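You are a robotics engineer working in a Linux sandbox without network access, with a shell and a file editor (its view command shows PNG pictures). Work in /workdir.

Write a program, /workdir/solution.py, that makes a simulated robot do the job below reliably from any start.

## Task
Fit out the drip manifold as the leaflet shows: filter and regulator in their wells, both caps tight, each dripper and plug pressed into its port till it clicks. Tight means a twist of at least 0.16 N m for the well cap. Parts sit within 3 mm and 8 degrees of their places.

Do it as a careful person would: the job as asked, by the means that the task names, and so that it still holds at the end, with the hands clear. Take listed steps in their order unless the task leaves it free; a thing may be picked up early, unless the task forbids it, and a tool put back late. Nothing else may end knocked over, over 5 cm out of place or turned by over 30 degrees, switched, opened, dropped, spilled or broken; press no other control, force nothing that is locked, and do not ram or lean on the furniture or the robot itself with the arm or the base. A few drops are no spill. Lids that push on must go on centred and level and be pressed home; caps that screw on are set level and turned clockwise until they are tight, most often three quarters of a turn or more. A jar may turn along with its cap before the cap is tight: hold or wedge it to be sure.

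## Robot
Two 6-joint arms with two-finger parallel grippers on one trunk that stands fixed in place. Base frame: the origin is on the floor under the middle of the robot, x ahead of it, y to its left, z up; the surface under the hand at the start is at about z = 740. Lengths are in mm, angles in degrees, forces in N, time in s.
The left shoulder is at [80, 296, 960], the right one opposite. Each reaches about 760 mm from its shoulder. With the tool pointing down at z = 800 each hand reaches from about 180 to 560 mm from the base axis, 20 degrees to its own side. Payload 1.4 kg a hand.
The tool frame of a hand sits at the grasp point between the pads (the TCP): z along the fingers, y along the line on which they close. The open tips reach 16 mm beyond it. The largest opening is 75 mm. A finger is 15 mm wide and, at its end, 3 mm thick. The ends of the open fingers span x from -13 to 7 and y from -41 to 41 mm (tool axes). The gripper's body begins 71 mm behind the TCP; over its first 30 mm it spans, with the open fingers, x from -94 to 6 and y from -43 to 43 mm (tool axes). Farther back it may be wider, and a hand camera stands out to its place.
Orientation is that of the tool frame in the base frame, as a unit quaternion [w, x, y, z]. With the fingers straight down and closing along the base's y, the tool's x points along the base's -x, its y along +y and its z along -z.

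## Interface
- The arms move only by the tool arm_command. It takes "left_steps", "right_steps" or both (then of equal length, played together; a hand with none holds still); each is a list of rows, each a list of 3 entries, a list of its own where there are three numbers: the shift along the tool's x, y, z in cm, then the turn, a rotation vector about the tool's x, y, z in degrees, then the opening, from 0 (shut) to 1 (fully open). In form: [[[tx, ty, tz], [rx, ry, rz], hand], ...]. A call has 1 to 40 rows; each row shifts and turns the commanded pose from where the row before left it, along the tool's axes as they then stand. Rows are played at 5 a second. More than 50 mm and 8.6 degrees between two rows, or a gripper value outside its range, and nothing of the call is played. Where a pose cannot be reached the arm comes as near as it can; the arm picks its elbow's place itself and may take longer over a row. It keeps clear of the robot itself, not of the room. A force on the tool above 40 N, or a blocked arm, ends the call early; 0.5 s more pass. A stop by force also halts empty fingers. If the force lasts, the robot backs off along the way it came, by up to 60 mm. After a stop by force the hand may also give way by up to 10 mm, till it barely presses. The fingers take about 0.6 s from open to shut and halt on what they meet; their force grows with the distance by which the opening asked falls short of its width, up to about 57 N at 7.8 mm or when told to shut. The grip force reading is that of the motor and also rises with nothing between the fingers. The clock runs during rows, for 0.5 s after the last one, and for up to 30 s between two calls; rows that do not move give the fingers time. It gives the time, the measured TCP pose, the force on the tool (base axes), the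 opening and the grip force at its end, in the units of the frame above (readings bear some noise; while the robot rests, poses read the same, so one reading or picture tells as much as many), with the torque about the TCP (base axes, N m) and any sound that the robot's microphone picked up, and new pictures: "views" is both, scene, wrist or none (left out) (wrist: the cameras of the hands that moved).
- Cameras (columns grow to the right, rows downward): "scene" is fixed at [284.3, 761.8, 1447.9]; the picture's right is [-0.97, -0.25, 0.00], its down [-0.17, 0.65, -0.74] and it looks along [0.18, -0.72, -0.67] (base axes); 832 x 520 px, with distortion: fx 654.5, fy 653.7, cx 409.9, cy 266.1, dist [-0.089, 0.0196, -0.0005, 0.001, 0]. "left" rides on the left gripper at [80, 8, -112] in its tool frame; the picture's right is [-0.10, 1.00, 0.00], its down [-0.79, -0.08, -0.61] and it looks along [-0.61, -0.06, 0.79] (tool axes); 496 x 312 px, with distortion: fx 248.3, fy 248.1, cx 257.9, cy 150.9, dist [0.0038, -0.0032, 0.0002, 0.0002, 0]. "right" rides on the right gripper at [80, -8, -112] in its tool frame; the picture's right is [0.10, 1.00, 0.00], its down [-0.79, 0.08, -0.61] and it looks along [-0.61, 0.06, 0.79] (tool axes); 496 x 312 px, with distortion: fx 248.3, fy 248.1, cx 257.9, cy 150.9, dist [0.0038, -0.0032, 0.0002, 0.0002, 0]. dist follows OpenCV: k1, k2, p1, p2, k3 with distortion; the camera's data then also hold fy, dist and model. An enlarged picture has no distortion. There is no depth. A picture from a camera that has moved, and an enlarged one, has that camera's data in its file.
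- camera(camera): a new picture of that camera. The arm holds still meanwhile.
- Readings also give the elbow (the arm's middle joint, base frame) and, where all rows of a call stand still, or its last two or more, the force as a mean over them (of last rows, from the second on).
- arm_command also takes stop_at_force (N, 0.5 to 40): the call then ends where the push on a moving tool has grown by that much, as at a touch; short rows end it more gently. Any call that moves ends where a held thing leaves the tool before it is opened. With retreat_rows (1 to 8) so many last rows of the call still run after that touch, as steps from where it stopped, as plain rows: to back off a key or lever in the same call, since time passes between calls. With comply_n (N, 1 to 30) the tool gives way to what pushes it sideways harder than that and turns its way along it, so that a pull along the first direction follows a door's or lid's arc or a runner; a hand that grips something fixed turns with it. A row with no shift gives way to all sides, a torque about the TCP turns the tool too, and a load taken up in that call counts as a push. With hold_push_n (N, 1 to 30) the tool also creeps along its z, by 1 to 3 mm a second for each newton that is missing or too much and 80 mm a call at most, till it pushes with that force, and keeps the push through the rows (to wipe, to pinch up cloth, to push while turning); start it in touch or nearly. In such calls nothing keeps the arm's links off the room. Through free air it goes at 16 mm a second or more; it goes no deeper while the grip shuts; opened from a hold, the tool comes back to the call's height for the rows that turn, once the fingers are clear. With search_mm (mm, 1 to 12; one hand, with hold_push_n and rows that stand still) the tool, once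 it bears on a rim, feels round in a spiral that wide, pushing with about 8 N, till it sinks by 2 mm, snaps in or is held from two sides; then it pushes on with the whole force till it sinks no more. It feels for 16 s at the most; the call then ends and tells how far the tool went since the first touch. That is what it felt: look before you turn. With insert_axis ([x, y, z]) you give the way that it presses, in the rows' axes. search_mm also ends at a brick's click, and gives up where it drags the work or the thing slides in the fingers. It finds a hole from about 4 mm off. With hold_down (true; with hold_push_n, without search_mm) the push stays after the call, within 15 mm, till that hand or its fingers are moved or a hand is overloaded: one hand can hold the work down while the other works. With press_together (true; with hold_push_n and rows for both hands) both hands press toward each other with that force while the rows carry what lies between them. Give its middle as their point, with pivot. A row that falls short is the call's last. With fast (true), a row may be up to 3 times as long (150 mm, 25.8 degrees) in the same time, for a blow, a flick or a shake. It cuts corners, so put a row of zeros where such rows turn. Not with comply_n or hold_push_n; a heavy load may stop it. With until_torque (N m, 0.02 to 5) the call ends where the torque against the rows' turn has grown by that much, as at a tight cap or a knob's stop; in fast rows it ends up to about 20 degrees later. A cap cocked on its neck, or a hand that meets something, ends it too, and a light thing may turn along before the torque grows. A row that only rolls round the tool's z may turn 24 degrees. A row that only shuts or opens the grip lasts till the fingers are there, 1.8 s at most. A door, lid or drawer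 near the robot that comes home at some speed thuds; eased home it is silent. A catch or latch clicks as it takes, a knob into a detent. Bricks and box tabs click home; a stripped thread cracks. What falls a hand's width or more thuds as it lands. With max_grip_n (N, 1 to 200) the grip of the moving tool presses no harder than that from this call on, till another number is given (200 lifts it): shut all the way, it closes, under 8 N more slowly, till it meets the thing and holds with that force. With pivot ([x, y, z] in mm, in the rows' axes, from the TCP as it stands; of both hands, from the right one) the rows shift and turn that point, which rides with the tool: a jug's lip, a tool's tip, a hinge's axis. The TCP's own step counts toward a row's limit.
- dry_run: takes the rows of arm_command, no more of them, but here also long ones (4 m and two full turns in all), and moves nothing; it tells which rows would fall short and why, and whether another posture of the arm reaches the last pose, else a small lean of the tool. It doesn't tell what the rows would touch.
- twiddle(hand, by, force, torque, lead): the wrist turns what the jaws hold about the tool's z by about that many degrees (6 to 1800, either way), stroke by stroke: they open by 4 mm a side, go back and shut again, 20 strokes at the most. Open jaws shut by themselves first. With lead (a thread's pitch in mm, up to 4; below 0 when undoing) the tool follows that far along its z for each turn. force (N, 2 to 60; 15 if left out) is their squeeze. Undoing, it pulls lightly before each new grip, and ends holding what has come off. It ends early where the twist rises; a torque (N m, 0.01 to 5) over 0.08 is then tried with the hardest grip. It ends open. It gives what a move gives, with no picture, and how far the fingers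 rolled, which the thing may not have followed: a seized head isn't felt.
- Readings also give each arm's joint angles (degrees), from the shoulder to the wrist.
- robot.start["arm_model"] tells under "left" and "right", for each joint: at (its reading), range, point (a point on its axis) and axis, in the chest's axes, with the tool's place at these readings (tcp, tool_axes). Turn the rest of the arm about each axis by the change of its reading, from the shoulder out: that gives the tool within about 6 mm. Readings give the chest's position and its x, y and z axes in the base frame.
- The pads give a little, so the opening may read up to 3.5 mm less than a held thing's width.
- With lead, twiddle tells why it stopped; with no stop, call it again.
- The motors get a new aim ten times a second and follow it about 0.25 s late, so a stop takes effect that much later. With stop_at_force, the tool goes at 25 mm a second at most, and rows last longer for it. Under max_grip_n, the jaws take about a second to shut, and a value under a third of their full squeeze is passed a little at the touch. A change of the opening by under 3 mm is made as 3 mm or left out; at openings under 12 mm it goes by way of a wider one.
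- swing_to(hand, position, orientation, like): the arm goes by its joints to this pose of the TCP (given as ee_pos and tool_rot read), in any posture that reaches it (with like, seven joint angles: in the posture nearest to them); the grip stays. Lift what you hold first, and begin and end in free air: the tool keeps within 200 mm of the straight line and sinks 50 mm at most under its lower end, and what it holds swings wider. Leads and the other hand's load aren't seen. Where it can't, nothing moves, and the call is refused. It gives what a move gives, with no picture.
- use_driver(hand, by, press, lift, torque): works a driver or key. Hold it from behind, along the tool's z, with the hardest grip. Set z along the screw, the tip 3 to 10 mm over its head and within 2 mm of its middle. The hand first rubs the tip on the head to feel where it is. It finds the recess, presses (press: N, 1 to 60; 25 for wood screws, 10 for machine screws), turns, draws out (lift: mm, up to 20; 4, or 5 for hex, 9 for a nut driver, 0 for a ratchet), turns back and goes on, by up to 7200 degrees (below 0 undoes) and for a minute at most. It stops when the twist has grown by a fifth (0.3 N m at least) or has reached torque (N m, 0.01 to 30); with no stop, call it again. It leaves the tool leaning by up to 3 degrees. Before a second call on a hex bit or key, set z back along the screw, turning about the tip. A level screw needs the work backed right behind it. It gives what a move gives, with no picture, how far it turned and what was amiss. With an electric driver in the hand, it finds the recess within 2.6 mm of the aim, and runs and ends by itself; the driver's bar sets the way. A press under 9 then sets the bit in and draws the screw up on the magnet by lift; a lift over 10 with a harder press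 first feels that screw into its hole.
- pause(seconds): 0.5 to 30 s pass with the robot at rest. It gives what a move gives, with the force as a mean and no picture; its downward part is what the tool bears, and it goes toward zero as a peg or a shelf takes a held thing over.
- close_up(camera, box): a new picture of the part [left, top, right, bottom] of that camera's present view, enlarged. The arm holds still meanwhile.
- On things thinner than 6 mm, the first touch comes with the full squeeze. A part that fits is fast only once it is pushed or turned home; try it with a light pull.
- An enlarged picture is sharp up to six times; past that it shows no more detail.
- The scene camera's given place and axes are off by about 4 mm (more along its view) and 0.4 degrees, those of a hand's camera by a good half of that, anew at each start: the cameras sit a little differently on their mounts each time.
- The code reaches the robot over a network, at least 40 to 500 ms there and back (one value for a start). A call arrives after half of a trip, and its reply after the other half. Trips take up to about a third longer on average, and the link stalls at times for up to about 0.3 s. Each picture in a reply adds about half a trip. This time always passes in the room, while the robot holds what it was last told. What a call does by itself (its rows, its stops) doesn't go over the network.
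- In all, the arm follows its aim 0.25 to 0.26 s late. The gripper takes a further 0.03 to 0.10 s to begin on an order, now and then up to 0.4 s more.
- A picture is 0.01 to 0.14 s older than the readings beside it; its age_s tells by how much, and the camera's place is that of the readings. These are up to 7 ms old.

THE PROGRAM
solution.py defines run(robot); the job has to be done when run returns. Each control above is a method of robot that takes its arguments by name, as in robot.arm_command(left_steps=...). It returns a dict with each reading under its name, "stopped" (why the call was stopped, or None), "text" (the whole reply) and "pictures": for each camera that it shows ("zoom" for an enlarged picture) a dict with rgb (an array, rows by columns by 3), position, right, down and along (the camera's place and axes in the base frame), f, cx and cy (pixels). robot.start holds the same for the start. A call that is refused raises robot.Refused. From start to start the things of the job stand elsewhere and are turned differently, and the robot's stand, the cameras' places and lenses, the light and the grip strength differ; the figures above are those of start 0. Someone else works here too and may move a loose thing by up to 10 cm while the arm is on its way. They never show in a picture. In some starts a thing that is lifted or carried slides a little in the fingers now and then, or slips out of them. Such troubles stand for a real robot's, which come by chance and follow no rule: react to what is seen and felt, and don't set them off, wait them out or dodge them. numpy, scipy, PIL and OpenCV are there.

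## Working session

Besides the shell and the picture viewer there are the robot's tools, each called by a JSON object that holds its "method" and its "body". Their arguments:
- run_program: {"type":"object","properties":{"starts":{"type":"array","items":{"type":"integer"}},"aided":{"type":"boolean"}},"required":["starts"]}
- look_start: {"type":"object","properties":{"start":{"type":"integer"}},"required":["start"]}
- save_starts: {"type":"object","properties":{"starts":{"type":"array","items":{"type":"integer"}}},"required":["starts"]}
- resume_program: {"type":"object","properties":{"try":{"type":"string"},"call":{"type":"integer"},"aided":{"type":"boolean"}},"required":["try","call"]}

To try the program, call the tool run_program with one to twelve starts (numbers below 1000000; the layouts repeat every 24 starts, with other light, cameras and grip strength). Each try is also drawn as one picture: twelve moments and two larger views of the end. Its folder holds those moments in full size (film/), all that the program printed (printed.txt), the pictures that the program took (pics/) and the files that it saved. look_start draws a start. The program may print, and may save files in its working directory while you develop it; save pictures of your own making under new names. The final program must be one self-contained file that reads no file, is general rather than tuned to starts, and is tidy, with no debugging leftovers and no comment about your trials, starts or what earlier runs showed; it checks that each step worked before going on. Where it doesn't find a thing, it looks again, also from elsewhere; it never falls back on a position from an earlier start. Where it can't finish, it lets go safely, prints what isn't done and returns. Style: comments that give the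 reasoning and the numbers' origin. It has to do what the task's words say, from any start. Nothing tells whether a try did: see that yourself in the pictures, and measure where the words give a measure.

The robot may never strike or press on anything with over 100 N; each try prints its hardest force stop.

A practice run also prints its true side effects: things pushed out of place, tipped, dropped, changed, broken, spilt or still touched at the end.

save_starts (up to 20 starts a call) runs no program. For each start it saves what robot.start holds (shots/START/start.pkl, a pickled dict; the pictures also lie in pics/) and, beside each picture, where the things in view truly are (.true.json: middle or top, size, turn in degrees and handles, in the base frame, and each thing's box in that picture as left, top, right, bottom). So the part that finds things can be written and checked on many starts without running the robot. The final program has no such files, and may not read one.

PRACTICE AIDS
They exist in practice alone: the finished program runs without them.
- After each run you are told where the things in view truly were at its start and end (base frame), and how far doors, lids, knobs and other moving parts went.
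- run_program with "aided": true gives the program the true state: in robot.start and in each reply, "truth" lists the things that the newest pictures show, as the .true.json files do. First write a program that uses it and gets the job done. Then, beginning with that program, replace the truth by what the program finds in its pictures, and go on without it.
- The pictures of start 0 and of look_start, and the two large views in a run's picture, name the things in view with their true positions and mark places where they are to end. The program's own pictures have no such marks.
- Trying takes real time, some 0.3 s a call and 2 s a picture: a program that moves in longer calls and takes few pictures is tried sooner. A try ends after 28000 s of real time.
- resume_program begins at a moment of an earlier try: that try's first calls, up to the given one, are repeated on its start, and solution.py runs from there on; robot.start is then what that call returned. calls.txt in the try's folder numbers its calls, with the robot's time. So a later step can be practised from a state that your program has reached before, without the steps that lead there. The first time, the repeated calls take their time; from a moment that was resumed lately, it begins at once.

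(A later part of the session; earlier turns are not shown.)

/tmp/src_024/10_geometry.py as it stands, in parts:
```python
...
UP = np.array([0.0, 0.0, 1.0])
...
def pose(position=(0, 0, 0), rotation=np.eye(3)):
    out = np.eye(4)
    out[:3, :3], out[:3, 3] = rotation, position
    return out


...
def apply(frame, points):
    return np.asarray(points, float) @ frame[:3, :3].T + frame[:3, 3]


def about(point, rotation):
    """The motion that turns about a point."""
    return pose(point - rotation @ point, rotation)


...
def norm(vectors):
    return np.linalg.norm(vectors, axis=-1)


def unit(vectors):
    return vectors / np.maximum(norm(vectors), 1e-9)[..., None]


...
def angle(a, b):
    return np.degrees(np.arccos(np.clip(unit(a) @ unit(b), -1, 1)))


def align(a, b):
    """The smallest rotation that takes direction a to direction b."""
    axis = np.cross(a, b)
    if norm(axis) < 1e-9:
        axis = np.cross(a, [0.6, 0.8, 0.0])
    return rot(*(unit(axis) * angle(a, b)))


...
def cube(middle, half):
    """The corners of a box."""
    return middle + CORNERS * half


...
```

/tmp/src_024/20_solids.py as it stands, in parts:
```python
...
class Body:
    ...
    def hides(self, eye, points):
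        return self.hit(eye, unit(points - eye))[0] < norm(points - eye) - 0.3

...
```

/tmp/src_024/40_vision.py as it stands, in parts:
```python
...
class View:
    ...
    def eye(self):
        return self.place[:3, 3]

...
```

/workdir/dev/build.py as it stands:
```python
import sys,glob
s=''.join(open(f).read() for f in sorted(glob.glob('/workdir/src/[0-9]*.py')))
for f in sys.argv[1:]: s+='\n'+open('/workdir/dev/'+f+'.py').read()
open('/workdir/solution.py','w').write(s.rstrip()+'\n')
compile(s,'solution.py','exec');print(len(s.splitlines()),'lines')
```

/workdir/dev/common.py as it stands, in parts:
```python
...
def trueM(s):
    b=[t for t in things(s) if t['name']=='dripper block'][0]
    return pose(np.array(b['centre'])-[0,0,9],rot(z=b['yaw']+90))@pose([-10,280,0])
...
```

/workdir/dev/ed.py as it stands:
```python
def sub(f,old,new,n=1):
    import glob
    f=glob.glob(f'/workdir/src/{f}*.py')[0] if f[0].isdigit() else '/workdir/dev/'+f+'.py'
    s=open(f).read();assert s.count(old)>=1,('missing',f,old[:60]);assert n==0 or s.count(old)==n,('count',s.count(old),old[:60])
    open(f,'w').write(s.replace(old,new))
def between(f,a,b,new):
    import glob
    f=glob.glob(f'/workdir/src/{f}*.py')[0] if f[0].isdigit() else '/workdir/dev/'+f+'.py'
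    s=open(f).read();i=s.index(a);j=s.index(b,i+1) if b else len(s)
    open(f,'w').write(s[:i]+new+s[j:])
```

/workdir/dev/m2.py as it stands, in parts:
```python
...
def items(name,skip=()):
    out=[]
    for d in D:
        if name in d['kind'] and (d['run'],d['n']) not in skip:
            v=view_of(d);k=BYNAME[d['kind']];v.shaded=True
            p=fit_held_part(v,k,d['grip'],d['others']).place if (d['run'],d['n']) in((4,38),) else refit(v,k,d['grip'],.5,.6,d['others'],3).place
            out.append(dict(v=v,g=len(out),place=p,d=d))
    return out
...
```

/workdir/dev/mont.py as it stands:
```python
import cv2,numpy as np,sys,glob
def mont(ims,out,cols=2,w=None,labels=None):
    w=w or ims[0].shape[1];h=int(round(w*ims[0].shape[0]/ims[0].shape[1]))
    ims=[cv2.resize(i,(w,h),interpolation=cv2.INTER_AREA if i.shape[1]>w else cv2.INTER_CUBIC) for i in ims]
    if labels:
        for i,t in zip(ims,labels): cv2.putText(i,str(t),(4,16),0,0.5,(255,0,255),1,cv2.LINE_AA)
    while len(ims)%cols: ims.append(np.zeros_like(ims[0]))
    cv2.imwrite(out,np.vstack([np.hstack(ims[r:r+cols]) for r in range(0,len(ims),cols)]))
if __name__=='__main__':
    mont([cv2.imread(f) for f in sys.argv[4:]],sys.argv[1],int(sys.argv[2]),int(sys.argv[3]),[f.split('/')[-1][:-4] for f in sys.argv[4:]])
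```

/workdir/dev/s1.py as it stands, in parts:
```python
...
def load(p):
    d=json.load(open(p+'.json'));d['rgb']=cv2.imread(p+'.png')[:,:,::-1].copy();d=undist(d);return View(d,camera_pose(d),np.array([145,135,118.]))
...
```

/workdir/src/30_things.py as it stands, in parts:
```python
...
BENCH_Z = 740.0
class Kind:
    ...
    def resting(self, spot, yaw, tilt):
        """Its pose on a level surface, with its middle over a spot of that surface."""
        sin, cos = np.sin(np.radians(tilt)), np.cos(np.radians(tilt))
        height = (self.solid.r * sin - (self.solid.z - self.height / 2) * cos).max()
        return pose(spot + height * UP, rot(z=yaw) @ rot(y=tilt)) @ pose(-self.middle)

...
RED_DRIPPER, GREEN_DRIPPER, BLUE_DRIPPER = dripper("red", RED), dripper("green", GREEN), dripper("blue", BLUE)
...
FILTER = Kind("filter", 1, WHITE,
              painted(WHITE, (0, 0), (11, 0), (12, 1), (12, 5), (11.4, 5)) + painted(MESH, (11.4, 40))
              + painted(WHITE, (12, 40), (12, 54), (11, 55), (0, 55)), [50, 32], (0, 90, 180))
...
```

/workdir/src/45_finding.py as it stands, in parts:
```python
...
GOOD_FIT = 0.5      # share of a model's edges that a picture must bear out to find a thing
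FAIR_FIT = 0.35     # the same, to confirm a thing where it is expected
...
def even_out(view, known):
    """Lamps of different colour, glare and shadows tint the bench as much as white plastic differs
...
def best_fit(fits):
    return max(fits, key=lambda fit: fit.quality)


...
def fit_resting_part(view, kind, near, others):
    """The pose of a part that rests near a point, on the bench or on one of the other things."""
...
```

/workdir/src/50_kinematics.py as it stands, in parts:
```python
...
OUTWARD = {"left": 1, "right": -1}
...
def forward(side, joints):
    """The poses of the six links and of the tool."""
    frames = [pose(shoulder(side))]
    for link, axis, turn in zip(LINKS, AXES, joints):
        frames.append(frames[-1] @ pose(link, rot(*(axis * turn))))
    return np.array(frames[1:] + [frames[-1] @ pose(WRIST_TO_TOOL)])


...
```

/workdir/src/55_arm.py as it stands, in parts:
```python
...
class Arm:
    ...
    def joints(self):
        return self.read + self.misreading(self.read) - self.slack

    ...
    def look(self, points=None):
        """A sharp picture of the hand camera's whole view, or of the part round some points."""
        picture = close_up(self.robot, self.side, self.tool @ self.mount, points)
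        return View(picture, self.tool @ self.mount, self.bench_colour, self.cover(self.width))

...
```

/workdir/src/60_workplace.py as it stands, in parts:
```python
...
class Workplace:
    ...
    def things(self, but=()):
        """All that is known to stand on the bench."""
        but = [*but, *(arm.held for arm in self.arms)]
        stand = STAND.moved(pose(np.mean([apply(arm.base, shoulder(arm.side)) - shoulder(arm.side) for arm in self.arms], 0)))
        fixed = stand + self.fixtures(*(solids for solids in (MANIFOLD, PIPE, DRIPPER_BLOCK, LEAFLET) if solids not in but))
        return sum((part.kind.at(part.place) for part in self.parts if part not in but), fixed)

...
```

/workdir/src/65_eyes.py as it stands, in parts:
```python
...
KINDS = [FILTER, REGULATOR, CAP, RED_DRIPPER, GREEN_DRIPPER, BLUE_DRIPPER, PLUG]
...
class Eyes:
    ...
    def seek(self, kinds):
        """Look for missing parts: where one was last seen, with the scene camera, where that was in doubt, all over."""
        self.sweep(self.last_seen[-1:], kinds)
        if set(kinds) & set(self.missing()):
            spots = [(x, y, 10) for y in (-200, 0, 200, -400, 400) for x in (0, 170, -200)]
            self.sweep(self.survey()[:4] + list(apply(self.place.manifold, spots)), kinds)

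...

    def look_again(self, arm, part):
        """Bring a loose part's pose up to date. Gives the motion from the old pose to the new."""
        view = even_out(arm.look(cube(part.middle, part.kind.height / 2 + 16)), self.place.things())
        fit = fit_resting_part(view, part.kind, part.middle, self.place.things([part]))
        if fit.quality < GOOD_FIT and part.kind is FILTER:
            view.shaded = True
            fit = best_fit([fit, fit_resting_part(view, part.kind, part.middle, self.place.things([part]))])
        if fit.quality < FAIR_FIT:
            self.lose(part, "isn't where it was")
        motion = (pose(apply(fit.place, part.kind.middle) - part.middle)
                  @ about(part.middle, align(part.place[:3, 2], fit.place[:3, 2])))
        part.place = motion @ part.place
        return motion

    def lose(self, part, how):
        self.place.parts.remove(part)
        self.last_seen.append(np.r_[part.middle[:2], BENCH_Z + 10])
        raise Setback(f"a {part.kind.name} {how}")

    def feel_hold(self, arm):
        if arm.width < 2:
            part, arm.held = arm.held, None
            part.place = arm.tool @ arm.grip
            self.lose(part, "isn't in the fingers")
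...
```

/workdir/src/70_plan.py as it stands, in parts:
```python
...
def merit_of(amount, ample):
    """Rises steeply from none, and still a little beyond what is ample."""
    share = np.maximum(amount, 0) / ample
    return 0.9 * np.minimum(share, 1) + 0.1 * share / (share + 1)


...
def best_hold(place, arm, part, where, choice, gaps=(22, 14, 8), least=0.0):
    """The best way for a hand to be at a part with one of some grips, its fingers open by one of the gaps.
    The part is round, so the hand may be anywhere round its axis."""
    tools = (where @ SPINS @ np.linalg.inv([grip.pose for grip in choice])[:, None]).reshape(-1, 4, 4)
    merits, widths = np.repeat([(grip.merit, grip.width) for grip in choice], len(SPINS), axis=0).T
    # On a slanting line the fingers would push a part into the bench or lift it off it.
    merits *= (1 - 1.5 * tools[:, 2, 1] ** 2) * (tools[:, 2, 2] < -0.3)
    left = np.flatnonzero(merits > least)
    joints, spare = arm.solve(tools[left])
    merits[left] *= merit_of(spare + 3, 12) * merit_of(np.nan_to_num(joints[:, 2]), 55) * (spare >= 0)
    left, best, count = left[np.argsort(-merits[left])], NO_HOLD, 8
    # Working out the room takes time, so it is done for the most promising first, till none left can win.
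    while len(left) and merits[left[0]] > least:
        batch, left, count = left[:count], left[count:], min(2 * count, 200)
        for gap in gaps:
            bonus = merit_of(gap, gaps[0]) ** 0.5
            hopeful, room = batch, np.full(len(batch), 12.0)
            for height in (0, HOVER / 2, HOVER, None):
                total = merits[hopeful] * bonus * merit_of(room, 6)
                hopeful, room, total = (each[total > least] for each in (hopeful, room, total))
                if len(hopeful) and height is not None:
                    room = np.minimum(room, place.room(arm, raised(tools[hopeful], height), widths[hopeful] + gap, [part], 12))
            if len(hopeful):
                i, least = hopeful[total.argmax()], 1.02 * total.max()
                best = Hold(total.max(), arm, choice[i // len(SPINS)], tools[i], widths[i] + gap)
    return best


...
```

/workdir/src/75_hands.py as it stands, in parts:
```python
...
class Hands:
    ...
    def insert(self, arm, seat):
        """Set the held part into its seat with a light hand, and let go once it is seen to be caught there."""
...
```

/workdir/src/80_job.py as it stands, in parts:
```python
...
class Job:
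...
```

View /workdir/v/a.jpg

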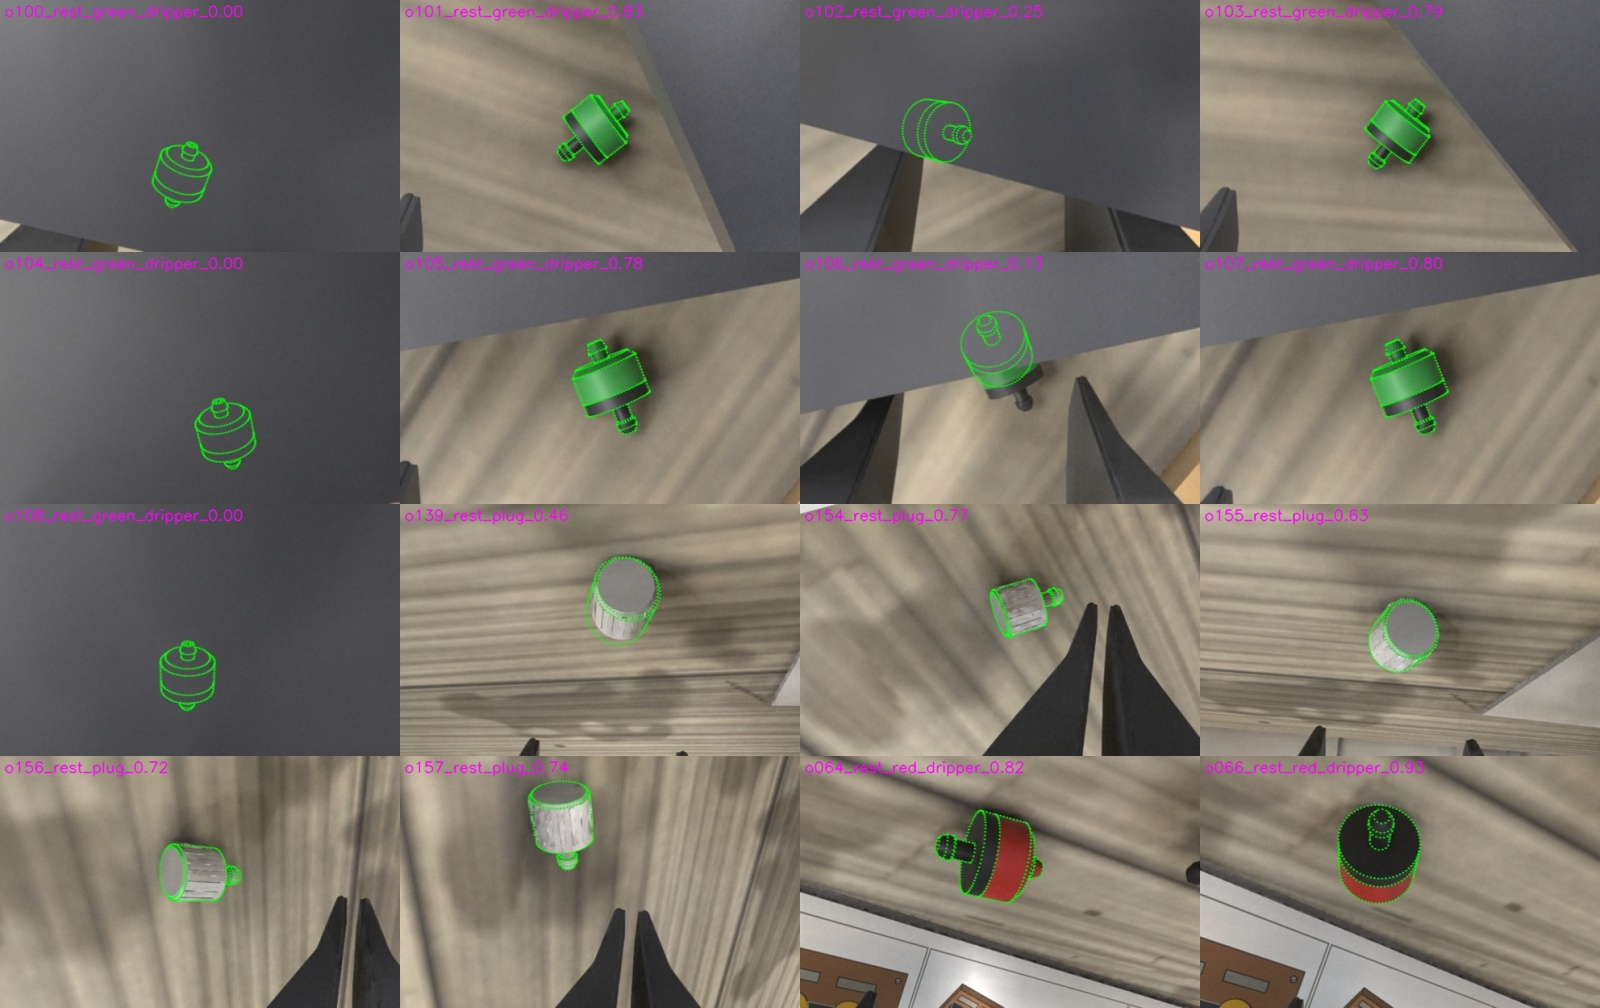

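```bash
cd /workdir; sed -n 1,150p src/45_finding.py; grep -n "def resting" -A14 src/30_things.py
```

```text
Fit = namedtuple("Fit", "place quality")
GOOD_FIT = 0.5      # share of a model's edges that a picture must bear out to find a thing
FAIR_FIT = 0.35     # the same, to confirm a thing where it is expected


def on_level(view, pixels, level):
    """Where the rays through some pixels meet a level."""
    rays = view.rays(pixels)
    return view.eye + rays * (level - view.eye[2]) / np.minimum(rays[:, 2:], -1e-3)


def even_out(view, known):
    """Lamps of different colour, glare and shadows tint the bench as much as white plastic differs
    from it. So divide the picture by the colour that the bare bench has within 70 mm."""
    pixels = view.grid(view.size[0] // 60)[0]
    points, colours = on_level(view, pixels, BENCH_Z), view.rgb[pixels[:, 1], pixels[:, 0]]
    bare = (abs(colour_features(colours)) < (0.7, 0.025, 0.04)).all(1) & view.shows(points) & ~known.hides(view.eye, points)
    nodes = (np.mgrid[:5, :8][::-1].reshape(2, -1).T + 0.5) * view.size / (8, 5)
    around = [colours[bare & (norm(points - node) < 70)] for node in on_level(view, nodes, BENCH_Z)]
    tint = [np.median(np.vstack([each, np.ones((8, 3))]), axis=0) for each in around]
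    view.rgb /= cv2.resize(np.float32(tint).reshape(5, 8, 3), tuple(view.size))
    return view


def patches(view, paint, height, known=Body(), shelves=Body()):
    """The patches of a paint that no known thing accounts for, each with the area (mm2) that it shows to the
    camera. They are given as points at a height above the bench, or above those known things that are shelves."""
    mask = (view.chances[..., paint] > 0.5).astype(np.uint8)
    pixels = np.argwhere(mask)[:, ::-1]
    rays = view.rays(pixels)
    depth, behind = known.hit(view.eye, rays)
    free = (shelves.hit(view.eye, rays)[0] <= depth) & (ALIKE[behind] != ALIKE[paint])
    floor = np.where(np.isinf(depth), BENCH_Z, view.eye[2] + np.minimum(depth, 1e4) * rays[:, 2])
    points = on_level(view, pixels, floor[:, None] + height)
    mask[pixels[:, 1], pixels[:, 0]] = view.shows(points) & free
    count, labels, stats, _ = cv2.connectedComponentsWithStats(cv2.morphologyEx(mask, cv2.MORPH_OPEN, np.ones((4, 4))))
    labels = labels[pixels[:, 1], pixels[:, 0]]
    found = [points[labels == i] for i in range(1, count) if stats[i, cv2.CC_STAT_AREA] > 8]
    return sorted(((patch, (view.scale(patch) ** -2.0).sum()) for patch in found), key=lambda pair: -pair[1])


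def match_part(view, kind, places, others, within):
    """Slide each of some poses of a part over the picture to where its colours fit best.
    Gives (score, pose, ray to its middle there), best first. A perfect fit scores 1, a bare bench 0."""
    middle = apply(places[0], kind.middle)
    stride = max(1, int(view.scale(middle) * 0.9))
    half = int((0.5 * np.hypot(kind.height, 2 * kind.radius) + 4) * view.scale(middle) / stride)
    window = stride * np.mgrid[-half:half + 1, -half:half + 1][::-1].reshape(2, -1).T
    pixels, shape = view.grid(stride)
    depth, behind = (others + view.cover.moved(view.place)).hit(view.eye, view.rays(pixels))
    open_to_view = (depth > norm(middle - view.eye) - kind.radius / 2).reshape(shape)
    # A colour that a known thing would show there anyway tells nothing.
    votes = {paint: ((2 * view.chances[::stride, ::stride, paint] - 1) * open_to_view
                     * (ALIKE[behind] != ALIKE[paint]).reshape(shape)).astype(np.float32)
             for paint in set(kind.solid.paint)}
    matches, too_far = [], (norm(pixels - view.project(middle)) > within * view.scale(middle)).reshape(shape)
    for place in places:
        paints = kind.at(place).hit(view.eye, view.rays(view.project(apply(place, kind.middle)) + window))[1]
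        paints = paints.reshape(2 * half + 1, -1)
        around = (cv2.dilate((paints >= 0).astype(np.uint8), np.ones((7, 7))) > 0) & (paints < 0)
        score = -cv2.filter2D(np.maximum(votes[kind.paint], 0), -1, around.astype(np.float32))
        for paint, vote in votes.items():
            score += cv2.filter2D(vote, -1, (paints == paint).astype(np.float32), borderType=cv2.BORDER_CONSTANT)
        score[too_far] = -1e6
        matches.append((score.max(), (paints >= 0).sum(), place, view.rays(pixels[[score.argmax()]])[0]))
    matches.sort(key=lambda match: -match[0])
    return [(0.5 + 0.5 * score / matches[0][1], place, ray) for score, _, place, ray in matches]


def refit(view, kind, place, shift, turn, others, reach=2.0):
    """A part's pose after a fit of its edges with that much freedom, and the quality of the fit."""
    motion, quality = fit_edges([view], kind.at(place), Freedom(apply(place, kind.middle), shift, turn), others, reach, 0.9)
    return Fit(motion @ place, quality)


def best_fit(fits):
    return max(fits, key=lambda fit: fit.quality)


def edge_maps(view):
    """How clear an edge the picture has at each pixel, in each of twelve directions."""
    features = colour_features(view.rgb) * EDGE_WEIGHTS
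    right, down = cv2.Sobel(features, -1, 1, 0), cv2.Sobel(features, -1, 0, 1)
    steps = np.array([norm(np.cos(turn) * right + np.sin(turn) * down) for turn in np.radians(range(0, 180, 15))])
    steps = np.maximum(steps - np.roll(steps, 6, axis=0), 0)
    return np.array([cv2.blur(cv2.dilate(step / (step + 0.4), np.ones((3, 3))), (3, 3)) for step in steps])


def match_edges(view, kind, places, shifts, others):
    """Give each of some poses of a part that shift with which its edges lie best on the picture's. Best first."""
    maps, found = edge_maps(view), []
    for place in places:
        points, tangents, change = edge_model(view, kind.at(place), others, 1.2)
        normals = edge_normals(view, points, tangents)[1]
        ways = np.round(np.degrees(np.arctan2(normals[:, 1], normals[:, 0])) / 15).astype(int) % 12
        at = np.clip(view.project(points + shifts[:, None]) + 0.5, 0, view.size - 1).astype(int)
        scores = (maps[ways, at[..., 1], at[..., 0]] - np.where(norm(change) < 0.3, 0.15, 0.3)).sum(1)
        found.append((scores.max(), pose(shifts[scores.argmax()]) @ place))
    return [place for _, place in sorted(found, key=lambda pair: -pair[0])]


def fit_resting_part(view, kind, near, others):
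    """The pose of a part that rests near a point, on the bench or on one of the other things."""
    places = kind.resting_poses(np.r_[near[:2], BENCH_Z], 15)
    lift = near[2] - apply(places[0], kind.middle)[2]
    # Seen at a grazing angle, a small error in the camera's height makes a large one in distance and size.
    errors = (0, -2, 2, -4, 4) if norm(near - view.eye) < 250 and angle(view.eye - near, UP) > 50 else (0,)
    tried, fits = [], [(0, Fit(places[0], 0.0), 0)]
    for score, place, ray in match_part(view, kind, [raised(place, lift) for place in places], others, 0.7 * kind.height):
        if len(tried) == 4 or score < 0.3:
            break
        if any(angle(place[:3, 2], axis) < 25 for axis in tried):
            continue
        tried.append(place[:3, 2])
        old = apply(place, kind.middle)
        for level in (*errors, BOARD_TOP, BLOCK_TOP, BODY_TOP):
            middle = view.eye + ray * (old[2] - lift + level - view.eye[2]) / min(ray[2], -1e-3)
            if level not in errors and others.distance(np.array([(*middle[:2], BENCH_Z + level - 1)]), 9)[0] > 4:
                continue
            fit = refit(view, kind, pose(middle - old) @ place, (4, 4, 0.7), (0.3, 0.3, 8), others)
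            fits.append((score + fit.quality + 0.25 * kind.rests_as_usual(place) - min(abs(level) / 50, 0.25), fit, level))
    _, fits, levels = zip(*sorted(fits, key=lambda each: -each[0]))
    if tried and kind in (PLUG, CAP):
        fits = [turn_round(view, kind, fits[0].place, errors if levels[0] in errors else levels[:1], others)]
    best = fits[0]
    # It may lean on something. From near by, its size tells its distance, so it needn't rest on a level.
    if tried and best.quality < GOOD_FIT and norm(near - view.eye) < 350:
        leaning = best_fit(refit(view, kind, fit.place, 6, 15, others, 4) for fit in fits[:4])
        if leaning.quality > GOOD_FIT + 0.15 and apply(leaning.place, kind.middle)[2] > BENCH_Z + kind.radius - 4:
            best = leaning
    # A model that mostly lies behind a finger or outside the picture fits too easily.
    in_view = view.shows(apply(best.place, cube(kind.middle, 0.7 * kind.solid.bounds[1]))).mean()
    return Fit(best.place, best.quality * min(1, in_view / 0.75) * stands_out(view, kind, apply(best.place, kind.middle)))


def stands_out(view, kind, middle):
    """1 where a part's colour ends with it; less where it goes on, as at a corner of the leaflet or of a white arm."""
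    circle = np.array([rot(z=turn)[:2, 0] for turn in range(0, 360, 10)]) * (np.hypot(kind.radius, kind.height / 2) + 3)
    columns, rows = np.clip(view.project(middle) + view.scale(middle) * circle, 0, view.size - 1).astype(int).T
    return np.clip(1.25 - 1.6 * view.chances[rows, columns, kind.paint].mean(), 0, 1)


def turn_round(view, kind, place, levels, others):
    """A part that is all of one colour shows by that only where its bulk is. Edges have to tell which way round it lies."""
    bulk, shade = kind.solid.z[kind.solid.r == kind.radius][[0, -1]].mean() * UP, copy(view)
    shade.shaded, pixel = True, view.project(apply(place, bulk))[None]
    places = [pose(on_level(view, pixel, apply(each, bulk)[2])[0] - apply(each, bulk)) @ each
              for level in levels for each in kind.resting_poses((BENCH_Z + level) * UP, 8)]
43:    def resting(self, spot, yaw, tilt):
44-        """Its pose on a level surface, with its middle over a spot of that surface."""
45-        sin, cos = np.sin(np.radians(tilt)), np.cos(np.radians(tilt))
46-        height = (self.solid.r * sin - (self.solid.z - self.height / 2) * cos).max()
47-        return pose(spot + height * UP, rot(z=yaw) @ rot(y=tilt)) @ pose(-self.middle)
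48-
49:    def resting_poses(self, spot, step):
50-        return [self.resting(spot, yaw, tilt) for tilt in self.tilts for yaw in (range(0, 360, step) if tilt % 180 else [0])]
51-
52-    def rests_as_usual(self, place):
53-        return abs(angle(place[:3, 2], UP) - self.tilts[0]) < 10
54-
55-
56-def painted(paint, *corners):
57-    return [(radius, height, paint) for radius, height in corners]
58-
59-
60-BARB = (0, 0), (2, 0), (3.2, 2), (3.2, 4), (2.6, 4.5), (2.6, 10)
61-
62-
63-def dripper(colour, paint):
```

```bash
cd /workdir; cat > /tmp/e.py <<'EOF'
import sys;sys.path.insert(0,'dev')
from ed import *
between('65','    def look_again(','    def lose(','''    def look_again(self, arm, part):
        """Bring a loose part's pose up to date. Gives the motion from the old pose to the new."""
        kind, others = part.kind, self.place.things([part])
        view = even_out(arm.look(cube(part.middle, kind.height / 2 + 16)), self.place.things())
        fit = fit_resting_part(view, kind, part.middle, others)
        if fit.quality < GOOD_FIT and kind is FILTER:
            view.shaded = True
            fit = best_fit([fit, fit_resting_part(view, kind, part.middle, others)])
        # Where something is in the way, the last sighting stands; the fingers will tell whether it still holds.
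        if fit.quality < GOOD_FIT and others.hides(view.eye, cube(part.middle, np.full(3, 7))).mean() > 0.2:
            return np.eye(4)
        if fit.quality < FAIR_FIT:
            self.lose(part, "isn't where it was")
        # A part can't lie in the bench. If it seems to, the hand is higher than it was thought to be.
        on_bench = kind.resting(BENCH_Z * UP, 0, angle(fit.place[:3, 2], UP))
        lift = pose(max((on_bench - fit.place)[2, 3], 0) * UP)
        arm.local = lift @ arm.local
        motion = (lift @ pose(apply(fit.place, kind.middle) - part.middle)
                  @ about(part.middle, align(part.place[:3, 2], fit.place[:3, 2])))
        part.place = motion @ part.place
        return motion

''')
sub('70','''    merits[left] *= merit_of(spare + 3, 12) * merit_of(np.nan_to_num(joints[:, 2]), 55) * (spare >= 0)''',
'''    # The straighter the elbow, the more a light touch reads as a hard one.
    merits[left] *= merit_of(spare + 3, 12) * merit_of(np.nan_to_num(joints[:, 2]) - 14, 40) * (spare >= 0)''')
EOF
python /tmp/e.py; cat > dev/only.py <<'EOF'
STEPS=[s for s in STEPS if s[0] is GREEN_DRIPPER]
Job.gather=lambda s:s.eyes.seek(KINDS)
EOF
python dev/build.py x0 probe trace only
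```

```text
2318 lines
```

{"method": "run_program", "body": {"starts": [22,46,70,94], "aided": true}}

```text
start 22: the program ran to its end; ended at 351 s after 176 calls; force stops 0; side effects: none; picture: runs/030_start22/film.png
truly, at the start (base frame, mm): mesh filter middle [466.0, -49.0, 767.0], turned 162.0 degrees; pressure regulator middle [427.0, -80.0, 767.0], turned -102.0 degrees; well cap middle [539.0, -179.0, 756.0], turned -3.0 degrees; well cap middle [726.0, -253.0, 756.0], turned 57.0 degrees; red dripper middle [117.0, -594.0, 751.0], turned -21.0 degrees; blue dripper middle [246.0, -448.0, 751.0], turned -30.0 degrees; blanking plug middle [233.0, -315.0, 749.0], turned 69.0 degrees; green dripper middle [304.0, -655.0, 751.0], turned 168.0 degrees; blanking plug middle [500.0, -469.0, 749.0], turned 49.0 degrees; red dripper middle [432.0, -446.0, 751.0], turned -76.0 degrees; blue dripper middle [412.0, -501.0, 751.0], turned -167.0 degrees; dripper block middle [219.0, -544.0, 749.0], turned -135.0 degrees
truly, at the end (base frame, mm): mesh filter middle [466.0, -49.0, 767.0], turned 162.0 degrees; pressure regulator middle [427.0, -80.0, 767.0], turned -102.0 degrees; well cap middle [539.0, -179.0, 756.0], turned -3.0 degrees; well cap middle [726.0, -253.0, 756.0], turned 57.0 degrees; red dripper middle [117.0, -594.0, 751.0], turned -21.0 degrees; blue dripper middle [246.0, -448.0, 751.0], turned -30.0 degrees; blanking plug middle [233.0, -315.0, 749.0], turned 69.0 degrees; green dripper middle [284.0, -429.0, 796.0], turned -131.0 degrees; green dripper middle [414.0, -372.0, 796.0], turned 99.0 degrees; blanking plug middle [500.0, -469.0, 749.0], turned 49.0 degrees; red dripper middle [432.0, -446.0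, 751.0], turned -76.0 degrees; blue dripper middle [412.0, -501.0, 751.0], turned -167.0 degrees; dripper block middle [219.0, -544.0, 749.0], turned -135.0 degrees
Trying again: the right arm stopped: out of reach
Trying again: the right arm stopped: out of reach
All parts are fitted.

start 46: the program ran to its end; ended at 338 s after 175 calls; force stops 0; side effects: none; picture: runs/030_start46/film.png
truly, at the start (base frame, mm): mesh filter middle [466.0, -49.0, 767.0], turned 162.0 degrees; pressure regulator middle [427.0, -80.0, 767.0], turned -102.0 degrees; well cap middle [539.0, -179.0, 756.0], turned -3.0 degrees; well cap middle [726.0, -253.0, 756.0], turned 57.0 degrees; red dripper middle [117.0, -594.0, 751.0], turned -21.0 degrees; blue dripper middle [246.0, -448.0, 751.0], turned -30.0 degrees; blanking plug middle [233.0, -315.0, 749.0], turned 69.0 degrees; green dripper middle [304.0, -655.0, 751.0], turned 168.0 degrees; blanking plug middle [500.0, -469.0, 749.0], turned 49.0 degrees; red dripper middle [432.0, -446.0, 751.0], turned -76.0 degrees; blue dripper middle [412.0, -501.0, 751.0], turned -167.0 degrees; dripper block middle [219.0, -544.0, 749.0], turned -135.0 degrees
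truly, at the end (base frame, mm): mesh filter middle [466.0, -49.0, 767.0], turned 162.0 degrees; pressure regulator middle [427.0, -80.0, 767.0], turned -102.0 degrees; well cap middle [539.0, -179.0, 756.0], turned -3.0 degrees; well cap middle [726.0, -253.0, 756.0], turned 57.0 degrees; red dripper middle [117.0, -594.0, 751.0], turned -21.0 degrees; blue dripper middle [246.0, -448.0, 751.0], turned -30.0 degrees; blanking plug middle [233.0, -315.0, 749.0], turned 69.0 degrees; green dripper middle [284.0, -429.0, 796.0], turned -122.0 degrees; green dripper middle [414.0, -372.0, 796.0], turned 164.0 degrees; blanking plug middle [500.0, -469.0, 749.0], turned 49.0 degrees; red dripper middle [432.0, -446.0, 751.0], turned -76.0 degrees; blue dripper middle [412.0, -501.0, 751.0], turned -167.0 degrees; dripper block middle [219.0, -544.0, 749.0], turned -135.0 degrees
All parts are fitted.

start 70: the program ran to its end; ended at 377 s after 186 calls; force stops 0; side effects: none; picture: runs/030_start70/film.png
truly, at the start (base frame, mm): mesh filter middle [466.0, -49.0, 767.0], turned 162.0 degrees; pressure regulator middle [427.0, -80.0, 767.0], turned -102.0 degrees; well cap middle [539.0, -179.0, 756.0], turned -3.0 degrees; well cap middle [726.0, -253.0, 756.0], turned 57.0 degrees; red dripper middle [117.0, -594.0, 751.0], turned -21.0 degrees; blue dripper middle [246.0, -448.0, 751.0], turned -30.0 degrees; blanking plug middle [233.0, -315.0, 749.0], turned 69.0 degrees; green dripper middle [304.0, -655.0, 751.0], turned 168.0 degrees; green dripper middle [81.0, -457.0, 751.0], turned 102.0 degrees; blanking plug middle [500.0, -469.0, 749.0], turned 49.0 degrees; red dripper middle [432.0, -446.0, 751.0], turned -76.0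 degrees; blue dripper middle [412.0, -501.0, 751.0], turned -167.0 degrees; dripper block middle [219.0, -544.0, 749.0], turned -135.0 degrees; leaflet middle [674.0, -540.0, 873.0], turned -141.0 degrees
truly, at the end (base frame, mm): mesh filter middle [466.0, -49.0, 767.0], turned 162.0 degrees; pressure regulator middle [427.0, -80.0, 767.0], turned -102.0 degrees; well cap middle [539.0, -179.0, 756.0], turned -3.0 degrees; well cap middle [726.0, -253.0, 756.0], turned 57.0 degrees; red dripper middle [117.0, -594.0, 751.0], turned -21.0 degrees; blue dripper middle [246.0, -448.0, 751.0], turned -30.0 degrees; blanking plug middle [233.0, -315.0, 749.0], turned 69.0 degrees; green dripper middle [284.0, -429.0, 796.0], turned -131.0 degrees; green dripper middle [414.0, -372.0, 796.0], turned 129.0 degrees; blanking plug middle [500.0, -469.0, 749.0], turned 49.0 degrees; red dripper middle [432.0, -446.0, 751.0], turned -76.0 degrees; blue dripper middle [412.0, -501.0, 751.0], turned -167.0 degrees; dripper block middle [219.0, -544.0, 749.0], turned -135.0 degrees
All parts are fitted.

start 94: the program ran to its end; ended at 311 s after 160 calls; force stops 0; side effects: none; picture: runs/030_start94/film.png
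truly, at the start (base frame, mm): mesh filter middle [466.0, -49.0, 767.0], turned 162.0 degrees; pressure regulator middle [427.0, -80.0, 767.0], turned -102.0 degrees; well cap middle [539.0, -179.0, 756.0], turned -3.0 degrees; well cap middle [726.0, -253.0, 756.0], turned 57.0 degrees; red dripper middle [117.0, -594.0, 751.0], turned -21.0 degrees; blue dripper middle [246.0, -448.0, 751.0], turned -30.0 degrees; blanking plug middle [233.0, -315.0, 749.0], turned 69.0 degrees; green dripper middle [304.0, -655.0, 751.0], turned 168.0 degrees; blanking plug middle [500.0, -469.0, 749.0], turned 49.0 degrees; red dripper middle [432.0, -446.0, 751.0], turned -76.0 degrees; blue dripper middle [412.0, -501.0, 751.0], turned -167.0 degrees; dripper block middle [219.0, -544.0, 749.0], turned -135.0 degrees
truly, at the end (base frame, mm): mesh filter middle [466.0, -49.0, 767.0], turned 162.0 degrees; pressure regulator middle [427.0, -80.0, 767.0], turned -102.0 degrees; well cap middle [539.0, -179.0, 756.0], turned -3.0 degrees; well cap middle [726.0, -253.0, 756.0], turned 57.0 degrees; red dripper middle [117.0, -594.0, 751.0], turned -21.0 degrees; blue dripper middle [246.0, -448.0, 751.0], turned -30.0 degrees; blanking plug middle [233.0, -315.0, 749.0], turned 69.0 degrees; green dripper middle [284.0, -429.0, 796.0], turned -121.0 degrees; green dripper middle [414.0, -372.0, 796.0], turned 123.0 degrees; blanking plug middle [500.0, -469.0, 749.0], turned 49.0 degrees; red dripper middle [432.0, -446.0, 751.0], turned -76.0 degrees; blue dripper middle [412.0, -501.0, 751.0], turned -167.0 degrees; dripper block middle [219.0, -544.0, 749.0], turned -135.0 degrees
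All parts are fitted.
```

```bash
cd /workdir; for s in 22 46 70 94; do echo == $s; grep -A7 "PICK green dripper \[  [6-9]" runs/030_start$s/log.txt | grep -v "sd w\|SETBACK" | cut -c1-210; done
```

```text
== 22
 216.2 #100 PICK green dripper [  81. -464.  751.] 0.85 right L-25 sl0 g-115 sk0 open44 q[-82.  35. 130.  41.  -3.  -3.]
 224.4 #101    < arm_command  ["right hand out of reach, approached as far as the arm can: row 15 (row 15: the arm would meet the robot's body; short by 9.0 mm and 3.0 degrees)"]
 225.2 #102    < arm_command  ["right hand out of reach, approached as far as the arm can: row 1 (row 1: the arm would meet the robot's body; short by 25.0 mm and 0.0 degrees)"]
 226.0 #103    < arm_command  ["right hand out of reach, approached as far as the arm can: row 1 (row 1: the arm would meet the robot's body; short by 25.0 mm and 0.0 degrees)"]
 226.8 #104    < arm_command  ["right hand out of reach, approached as far as the arm can: row 1 (row 1: the arm would meet the robot's body; short by 25.0 mm and 0.0 degrees)"]
--
 228.3 #106 PICK green dripper [  81. -464.  751.] 0.84 right L-5 sl0 g-95 sk0 open44 q[-83.  15. 148.  22.  -2.  -5.]
 234.8 #108 rest green dripper q 0.00 at [  82.1 -488.1  751. ] yaw 105 tilt 90.0 | TRUE err [-201.9  -59.1  -45. ] yaw -131.0 tilt 0 o037
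 240.9 #112    < arm_command  ["right hand out of reach, approached as far as the arm can: row 3 (row 3: the arm would meet the robot's body; short by 5.0 mm and 0.0 degrees)"]
 243.2 #115 PICK green dripper [  81. -464.  751.] 0.42 right L-15 sl0 g-105 sk0 open44 q[-83.  25. 139.  31.  -2.  -4.]
 249.6 #117 rest green dripper q 0.17 at [  81.6 -457.8  753.1] yaw 47 tilt 134.0 | TRUE err [ 0.6 -0.8  2.1] yaw 102.0 tilt 90 o038
 260.2 #124   inhand True q 0.66 moved [-0.1  0.3 -0.1] 0.3 deg w 21.1 ERR [ 2.4  0.2 -1.4] 0 o039
 260.2 #124   picked w 21.1/22.0 F 54 vs plan [-1.93  0.25  2.32] 0.3 deg
 260.2 #124 SET DOWN [ 348. -213.  751.]
 275.9 #133 rest green dripper q 0.85 at [ 335.9 -201.5  750.6] yaw 121 tilt 90.0 | TRUE err [ 0.9 -6.5 -0.4] yaw -149.0 tilt 90 o040
== 46
 219.9 #111 PICK green dripper [  84. -459.  751.] 0.87 right L-25 sl0 g-115 sk0 open44 q[-82.  34. 130.  41.  -3.  -3.]
 229.2 #113 rest green dripper q 0.73 at [  84.6 -458.2  751.5] yaw 102 tilt 90.0 | TRUE err [ 3.6 -1.2  0.5] yaw 102.0 tilt 90 o037
 242.5 #122   inhand True q 0.81 moved [-0.4  0.3 -1. ] 0.1 deg w 21.0 ERR [1.6 1.  0.1] -0 o038
 242.5 #122   picked w 21.0/22.0 F 54 vs plan [-2.27  0.24 -0.06] 0.5 deg
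 242.5 #122 SET DOWN [312. -67. 751.]
 264.2 #132 rest green dripper q 0.88 at [314.9 -77.3 750.9] yaw -62 tilt 90.0 | TRUE err [ 1.9 -3.3 -0.1] yaw -152.0 tilt 90 o039
== 70
 259.6 #120 PICK green dripper [  95. -479.  751.] 0.86 right L-25 sl0 g-115 sk0 open44 q[-82.  34. 130.  41.  -3.  -3.]
 268.7 #122 rest green dripper q 0.78 at [  96.6 -477.6  751.3] yaw 106 tilt 90.0 | TRUE err [ 15.6 -20.6   0.3] yaw 102.0 tilt 90 o042
 280.4 #130   inhand True q 0.82 moved [ 1.1  0.2 -0. ] 0.1 deg w 20.8 ERR [1.8 1.3 0.1] 0 o043
 280.4 #130   picked w 20.8/22.0 F 53 vs plan [2.89 0.27 2.25] 0.8 deg
 280.4 #130 SET DOWN [312. -67. 751.]
 300.8 #140 rest green dripper q 0.80 at [317.6 -81.5 750.7] yaw -60 tilt 90.0 | TRUE err [-15.4  -4.5  -0.3] yaw -154.0 tilt 90 o044
== 94
 200.2 #100 PICK green dripper [  84. -467.  751.] 0.87 right L-25 sl-0 g-115 sk0 open44 q[-82.  34. 130.  41.  -3.  -3.]
 209.5 #102 rest green dripper q 0.80 at [  84.8 -467.1  751.1] yaw 102 tilt 90.0 | TRUE err [  3.8 -10.1   0.1] yaw 102.0 tilt 90 o037
 219.9 #109   inhand True q 0.86 moved [-0.5  0.1 -0.8] 0.2 deg w 20.9 ERR [ 2.3 -0.5 -0.5] -0 o038
 219.9 #109   picked w 20.9/22.0 F 53 vs plan [-0.8   0.21 -0.93] 0.3 deg
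 219.9 #109 SET DOWN [ 348. -213.  751.]
 236.2 #118 rest green dripper q 0.86 at [ 342.1 -199.3  750.5] yaw 121 tilt 90.0 | TRUE err [ 1.1 -9.3 -0.5] yaw 30.0 tilt 90 o039
```

```bash
cd /workdir; for r in 026_start70 027_start70 030_start70 029_start94 030_start94 027_start82 029_start82; do echo $r $(cut -c1-170 runs/$r/pics/000_scene.json | head -3) ; grep -h "MANIFOLD\|BEAR\|  arm " runs/$r/log.txt | cut -c1-120; done
```

```text
026_start70 {"position": [-690.7, -678.8, 1626.4], "right": [0.3762, -0.9265, 0.0], "down": [-0.5475, -0.2223, -0.8068], "along": [0.7475, 0.3035, -0.5909], "f": 654.5, "cx": 409.9,
 124.6 #54 BEARINGS missing [] M [ 410.65 -331.92] -44.8
 124.6 #54   arm left [ 1.63 11.55 -1.67] [11. -7. -4.] [-0.1 -0.3  0.1  3.9  0.  -4. ]
 124.6 #54   arm right [ 2.68  6.88 -3.06] [ 4. -5.  0.] [0.  0.2 0.3 0.8 0.2 4.8]
027_start70 {"position": [-690.7, -678.8, 1626.4], "right": [0.3762, -0.9265, 0.0], "down": [-0.5475, -0.2223, -0.8068], "along": [0.7475, 0.3035, -0.5909], "f": 654.5, "cx": 409.9,
 123.3 #53 BEARINGS missing ['plug'] M [ 411.19 -331.67] -44.8
 123.3 #53   arm left [ 0.97 10.82 -1.63] [12. -7. -3.] [-0.1 -0.3  0.2  3.8  0.1 -3.9]
 123.3 #53   arm right [ 3.42  7.55 -2.9 ] [ 4. -5.  0.] [-0.   0.1  0.5  0.5  0.2  4.7]
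030_start70 {"position": [-690.7, -678.8, 1626.4], "right": [0.3762, -0.9265, 0.0], "down": [-0.5475, -0.2223, -0.8068], "along": [0.7475, 0.3035, -0.5909], "f": 654.5, "cx": 409.9,
  14.3 #8 MANIFOLD q 0.50
  27.3 #12 MANIFOLD q 0.34
  37.9 #16 MANIFOLD q 0.09
  42.5 #19 MANIFOLD q 0.82
 166.8 #69 BEARINGS missing ['plug'] M [ 414.87 -336.45] -40.7
 166.8 #69   arm left [-24.04 -10.9   -2.35] [ -2. -11.  -4.] [ 1.1  0.1 -0.1  3.8  0.3 -3.9]
 166.8 #69   arm right [  6.76 -14.76  -3.06] [  2. -12.   1.] [0.9 0.1 0.6 0.5 0.2 4.6]
029_start94 {"position": [737.4, 336.1, 1446.1], "right": [-0.855, 0.5186, 0.0], "down": [0.3303, 0.5446, -0.7709], "along": [-0.3998, -0.6591, -0.6369], "f": 654.5, "cx": 409.9, "cy
  17.2 #7 MANIFOLD q 0.84
 113.3 #50 BEARINGS missing ['green dripper'] M [ 411.81 -347.18] -44.6
 113.3 #50   arm left [ 4.13 -3.47 -1.49] [ 9. -8. -7.] [ 0.2 -0.5  0.   4.1 -0.2 -3.7]
 113.3 #50   arm right [ 5.75 -5.51 -3.36] [ 2. -9.  1.] [0.1 0.2 0.5 0.6 0.2 4.8]
030_start94 {"position": [737.4, 336.1, 1446.1], "right": [-0.855, 0.5186, 0.0], "down": [0.3303, 0.5446, -0.7709], "along": [-0.3998, -0.6591, -0.6369], "f": 654.5, "cx": 409.9, "cy
  17.2 #7 MANIFOLD q 0.84
 113.2 #50 BEARINGS missing ['green dripper'] M [ 411.81 -347.19] -44.6
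 113.2 #50   arm left [ 4.3  -3.5  -1.57] [ 9. -7. -7.] [ 0.1 -0.4 -0.1  4.2 -0.1 -3.8]
 113.2 #50   arm right [ 5.74 -5.31 -3.49] [ 2. -9.  1.] [0.1 0.2 0.4 0.7 0.2 4.8]
027_start82 {"position": [-47.8, -872.2, 1834.8], "right": [0.8515, -0.5244, 0.0], "down": [-0.3982, -0.6465, -0.6507], "along": [0.3413, 0.5541, -0.7593], "f": 654.5, "cx": 409.9, "
 144.1 #51 BEARINGS missing [] M [480.37 -88.94] 0.4
 144.1 #51   arm left [ 0.61  9.06 -2.56] [-1. -1. -0.] [-0.   0.   0.2  0.4  1.3 -2.4]
 144.1 #51   arm right [ 3.69  7.38 -1.03] [-2.  2. -1.] [ 0.1 -0.1 -0.1 -0.3 -1.   0.5]
029_start82 {"position": [-47.8, -872.2, 1834.8], "right": [0.8515, -0.5244, 0.0], "down": [-0.3982, -0.6465, -0.6507], "along": [0.3413, 0.5541, -0.7593], "f": 654.5, "cx": 409.9, "
  16.8 #6 MANIFOLD q 0.86
 141.3 #51 BEARINGS missing [] M [480.36 -88.97] 0.4
 141.3 #51   arm left [ 0.79  9.19 -1.94] [-1. -1.  0.] [-0.   0.1  0.1  0.4  1.2 -2.5]
 141.3 #51   arm right [ 3.65  7.08 -1.31] [-1.  2. -1.] [ 0.1 -0.3  0.1 -0.4 -0.9  0.5]
```

```bash
cd /workdir; rm -f v/a.jpg; r=runs/030_start70; python dev/mont.py v/a.jpg 2 700 $r/pics/000_scene.png $(ls $r/pics/*zoom.png | head -3); grep -m3 "sight" $r/log.txt | cut -c1-120
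```

```text
  42.5 #20 sight True q 0.83 [ 4.01 -4.55  7.88] [-0.13 -0.24  4.11] o001
 127.0 #54 sight True q 0.82 [ 0.13 -7.46 -0.13] [ 1.89 -2.05  0.83] o018
 127.0 #54 sight True q 0.82 [14.18 -4.03 -1.84] [3.82 0.38 0.64] o019
```

View /workdir/v/a.jpg

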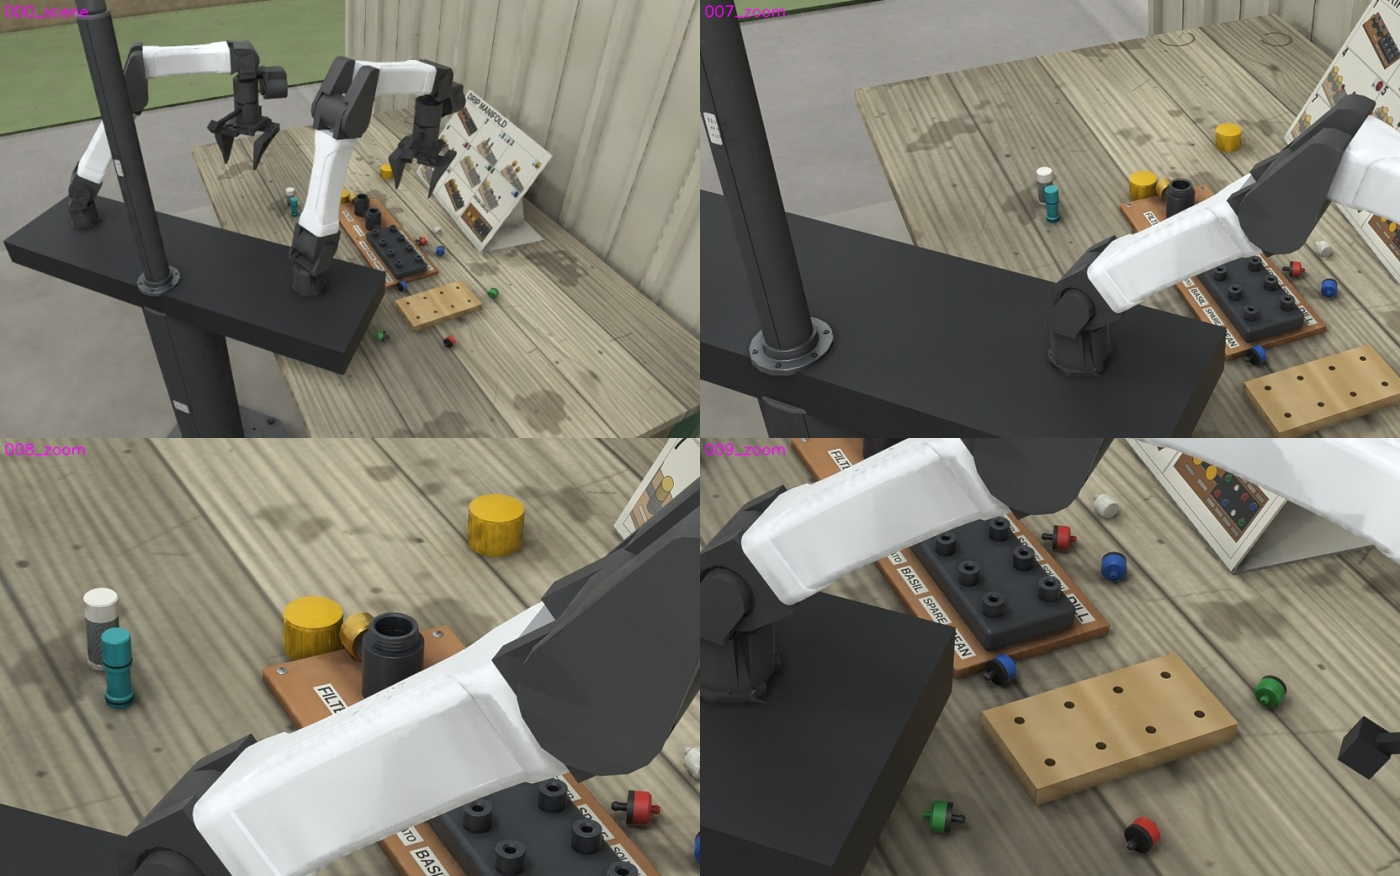

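```bash
cd /workdir/dev; export OMP_NUM_THREADS=1 OPENBLAS_NUM_THREADS=1; cat > /tmp/t.py <<'EOF'
import sys;sys.path.insert(0,'/workdir/dev')
from common import *
C={}
for f in glob.glob('/workdir/runs/*/pics/000_scene.json')+glob.glob('/workdir/shots/*/pics/000_scene.json'):
    s=int(f.split('/')[3].split('start')[-1]);C[s]=np.array(json.load(open(f))['position'])
def hid(side,q,eye,P):
    F=forward(side,q)[:,:3,3];B=np.vstack([np.linspace(F[i],F[i+1],8) for i in range(6)])
    d=unit(P-eye);t=(B-eye)@d.T
    return (np.sqrt(np.maximum(norm(B-eye)[:,None]**2-t**2,0)).min(0)<50).mean()
for s,e in sorted(C.items(),key=lambda x:x[1][0]):
    M=trueM(s);P=apply(M,np.array([(x,y,30) for x in (-40,0,40) for y in range(-180,181,30)],float));Z=apply(M,np.array([(x,y,10) for x in range(-200,201,40) for y in range(-400,401,40)],float))
    side='left' if e[1]>0 else 'right';o=OUTWARD[side]
    r=[hid(side,np.array([95.*o,*k,0,0]),e,X) for k in ((48,55,45),(-5,105,70)) for X in (P,Z)]
    if e[0]<0 or r[0]>0: print(s,s%24,e.round(),np.round(r,2))
print(len(C))
EOF
python /tmp/t.py
```

```text
70 22 [-691. -679. 1626.] [0.56 0.3  0.15 0.39]
87 15 [-367.  748. 1638.] [0.   0.12 1.   0.73]
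33 9 [-348. -753. 2283.] [0.   0.   0.   0.05]
27 3 [-204. -752. 1720.] [0.   0.   0.   0.26]
84 12 [ -189. -1068.  2044.] [0.   0.   0.   0.02]
21 21 [ -181. -1421.  1802.] [0.   0.   0.   0.04]
82 10 [ -48. -872. 1835.] [0. 0. 0. 0.]
75 3 [ -40.  882. 1893.] [0. 0. 0. 0.]
92 20 [ -40. 1237. 1986.] [0. 0. 0. 0.]
31 7 [ -38. -864. 2263.] [0. 0. 0. 0.]
89 17 [ -26.  698. 1388.] [0.   0.01 0.44 0.44]
56
```

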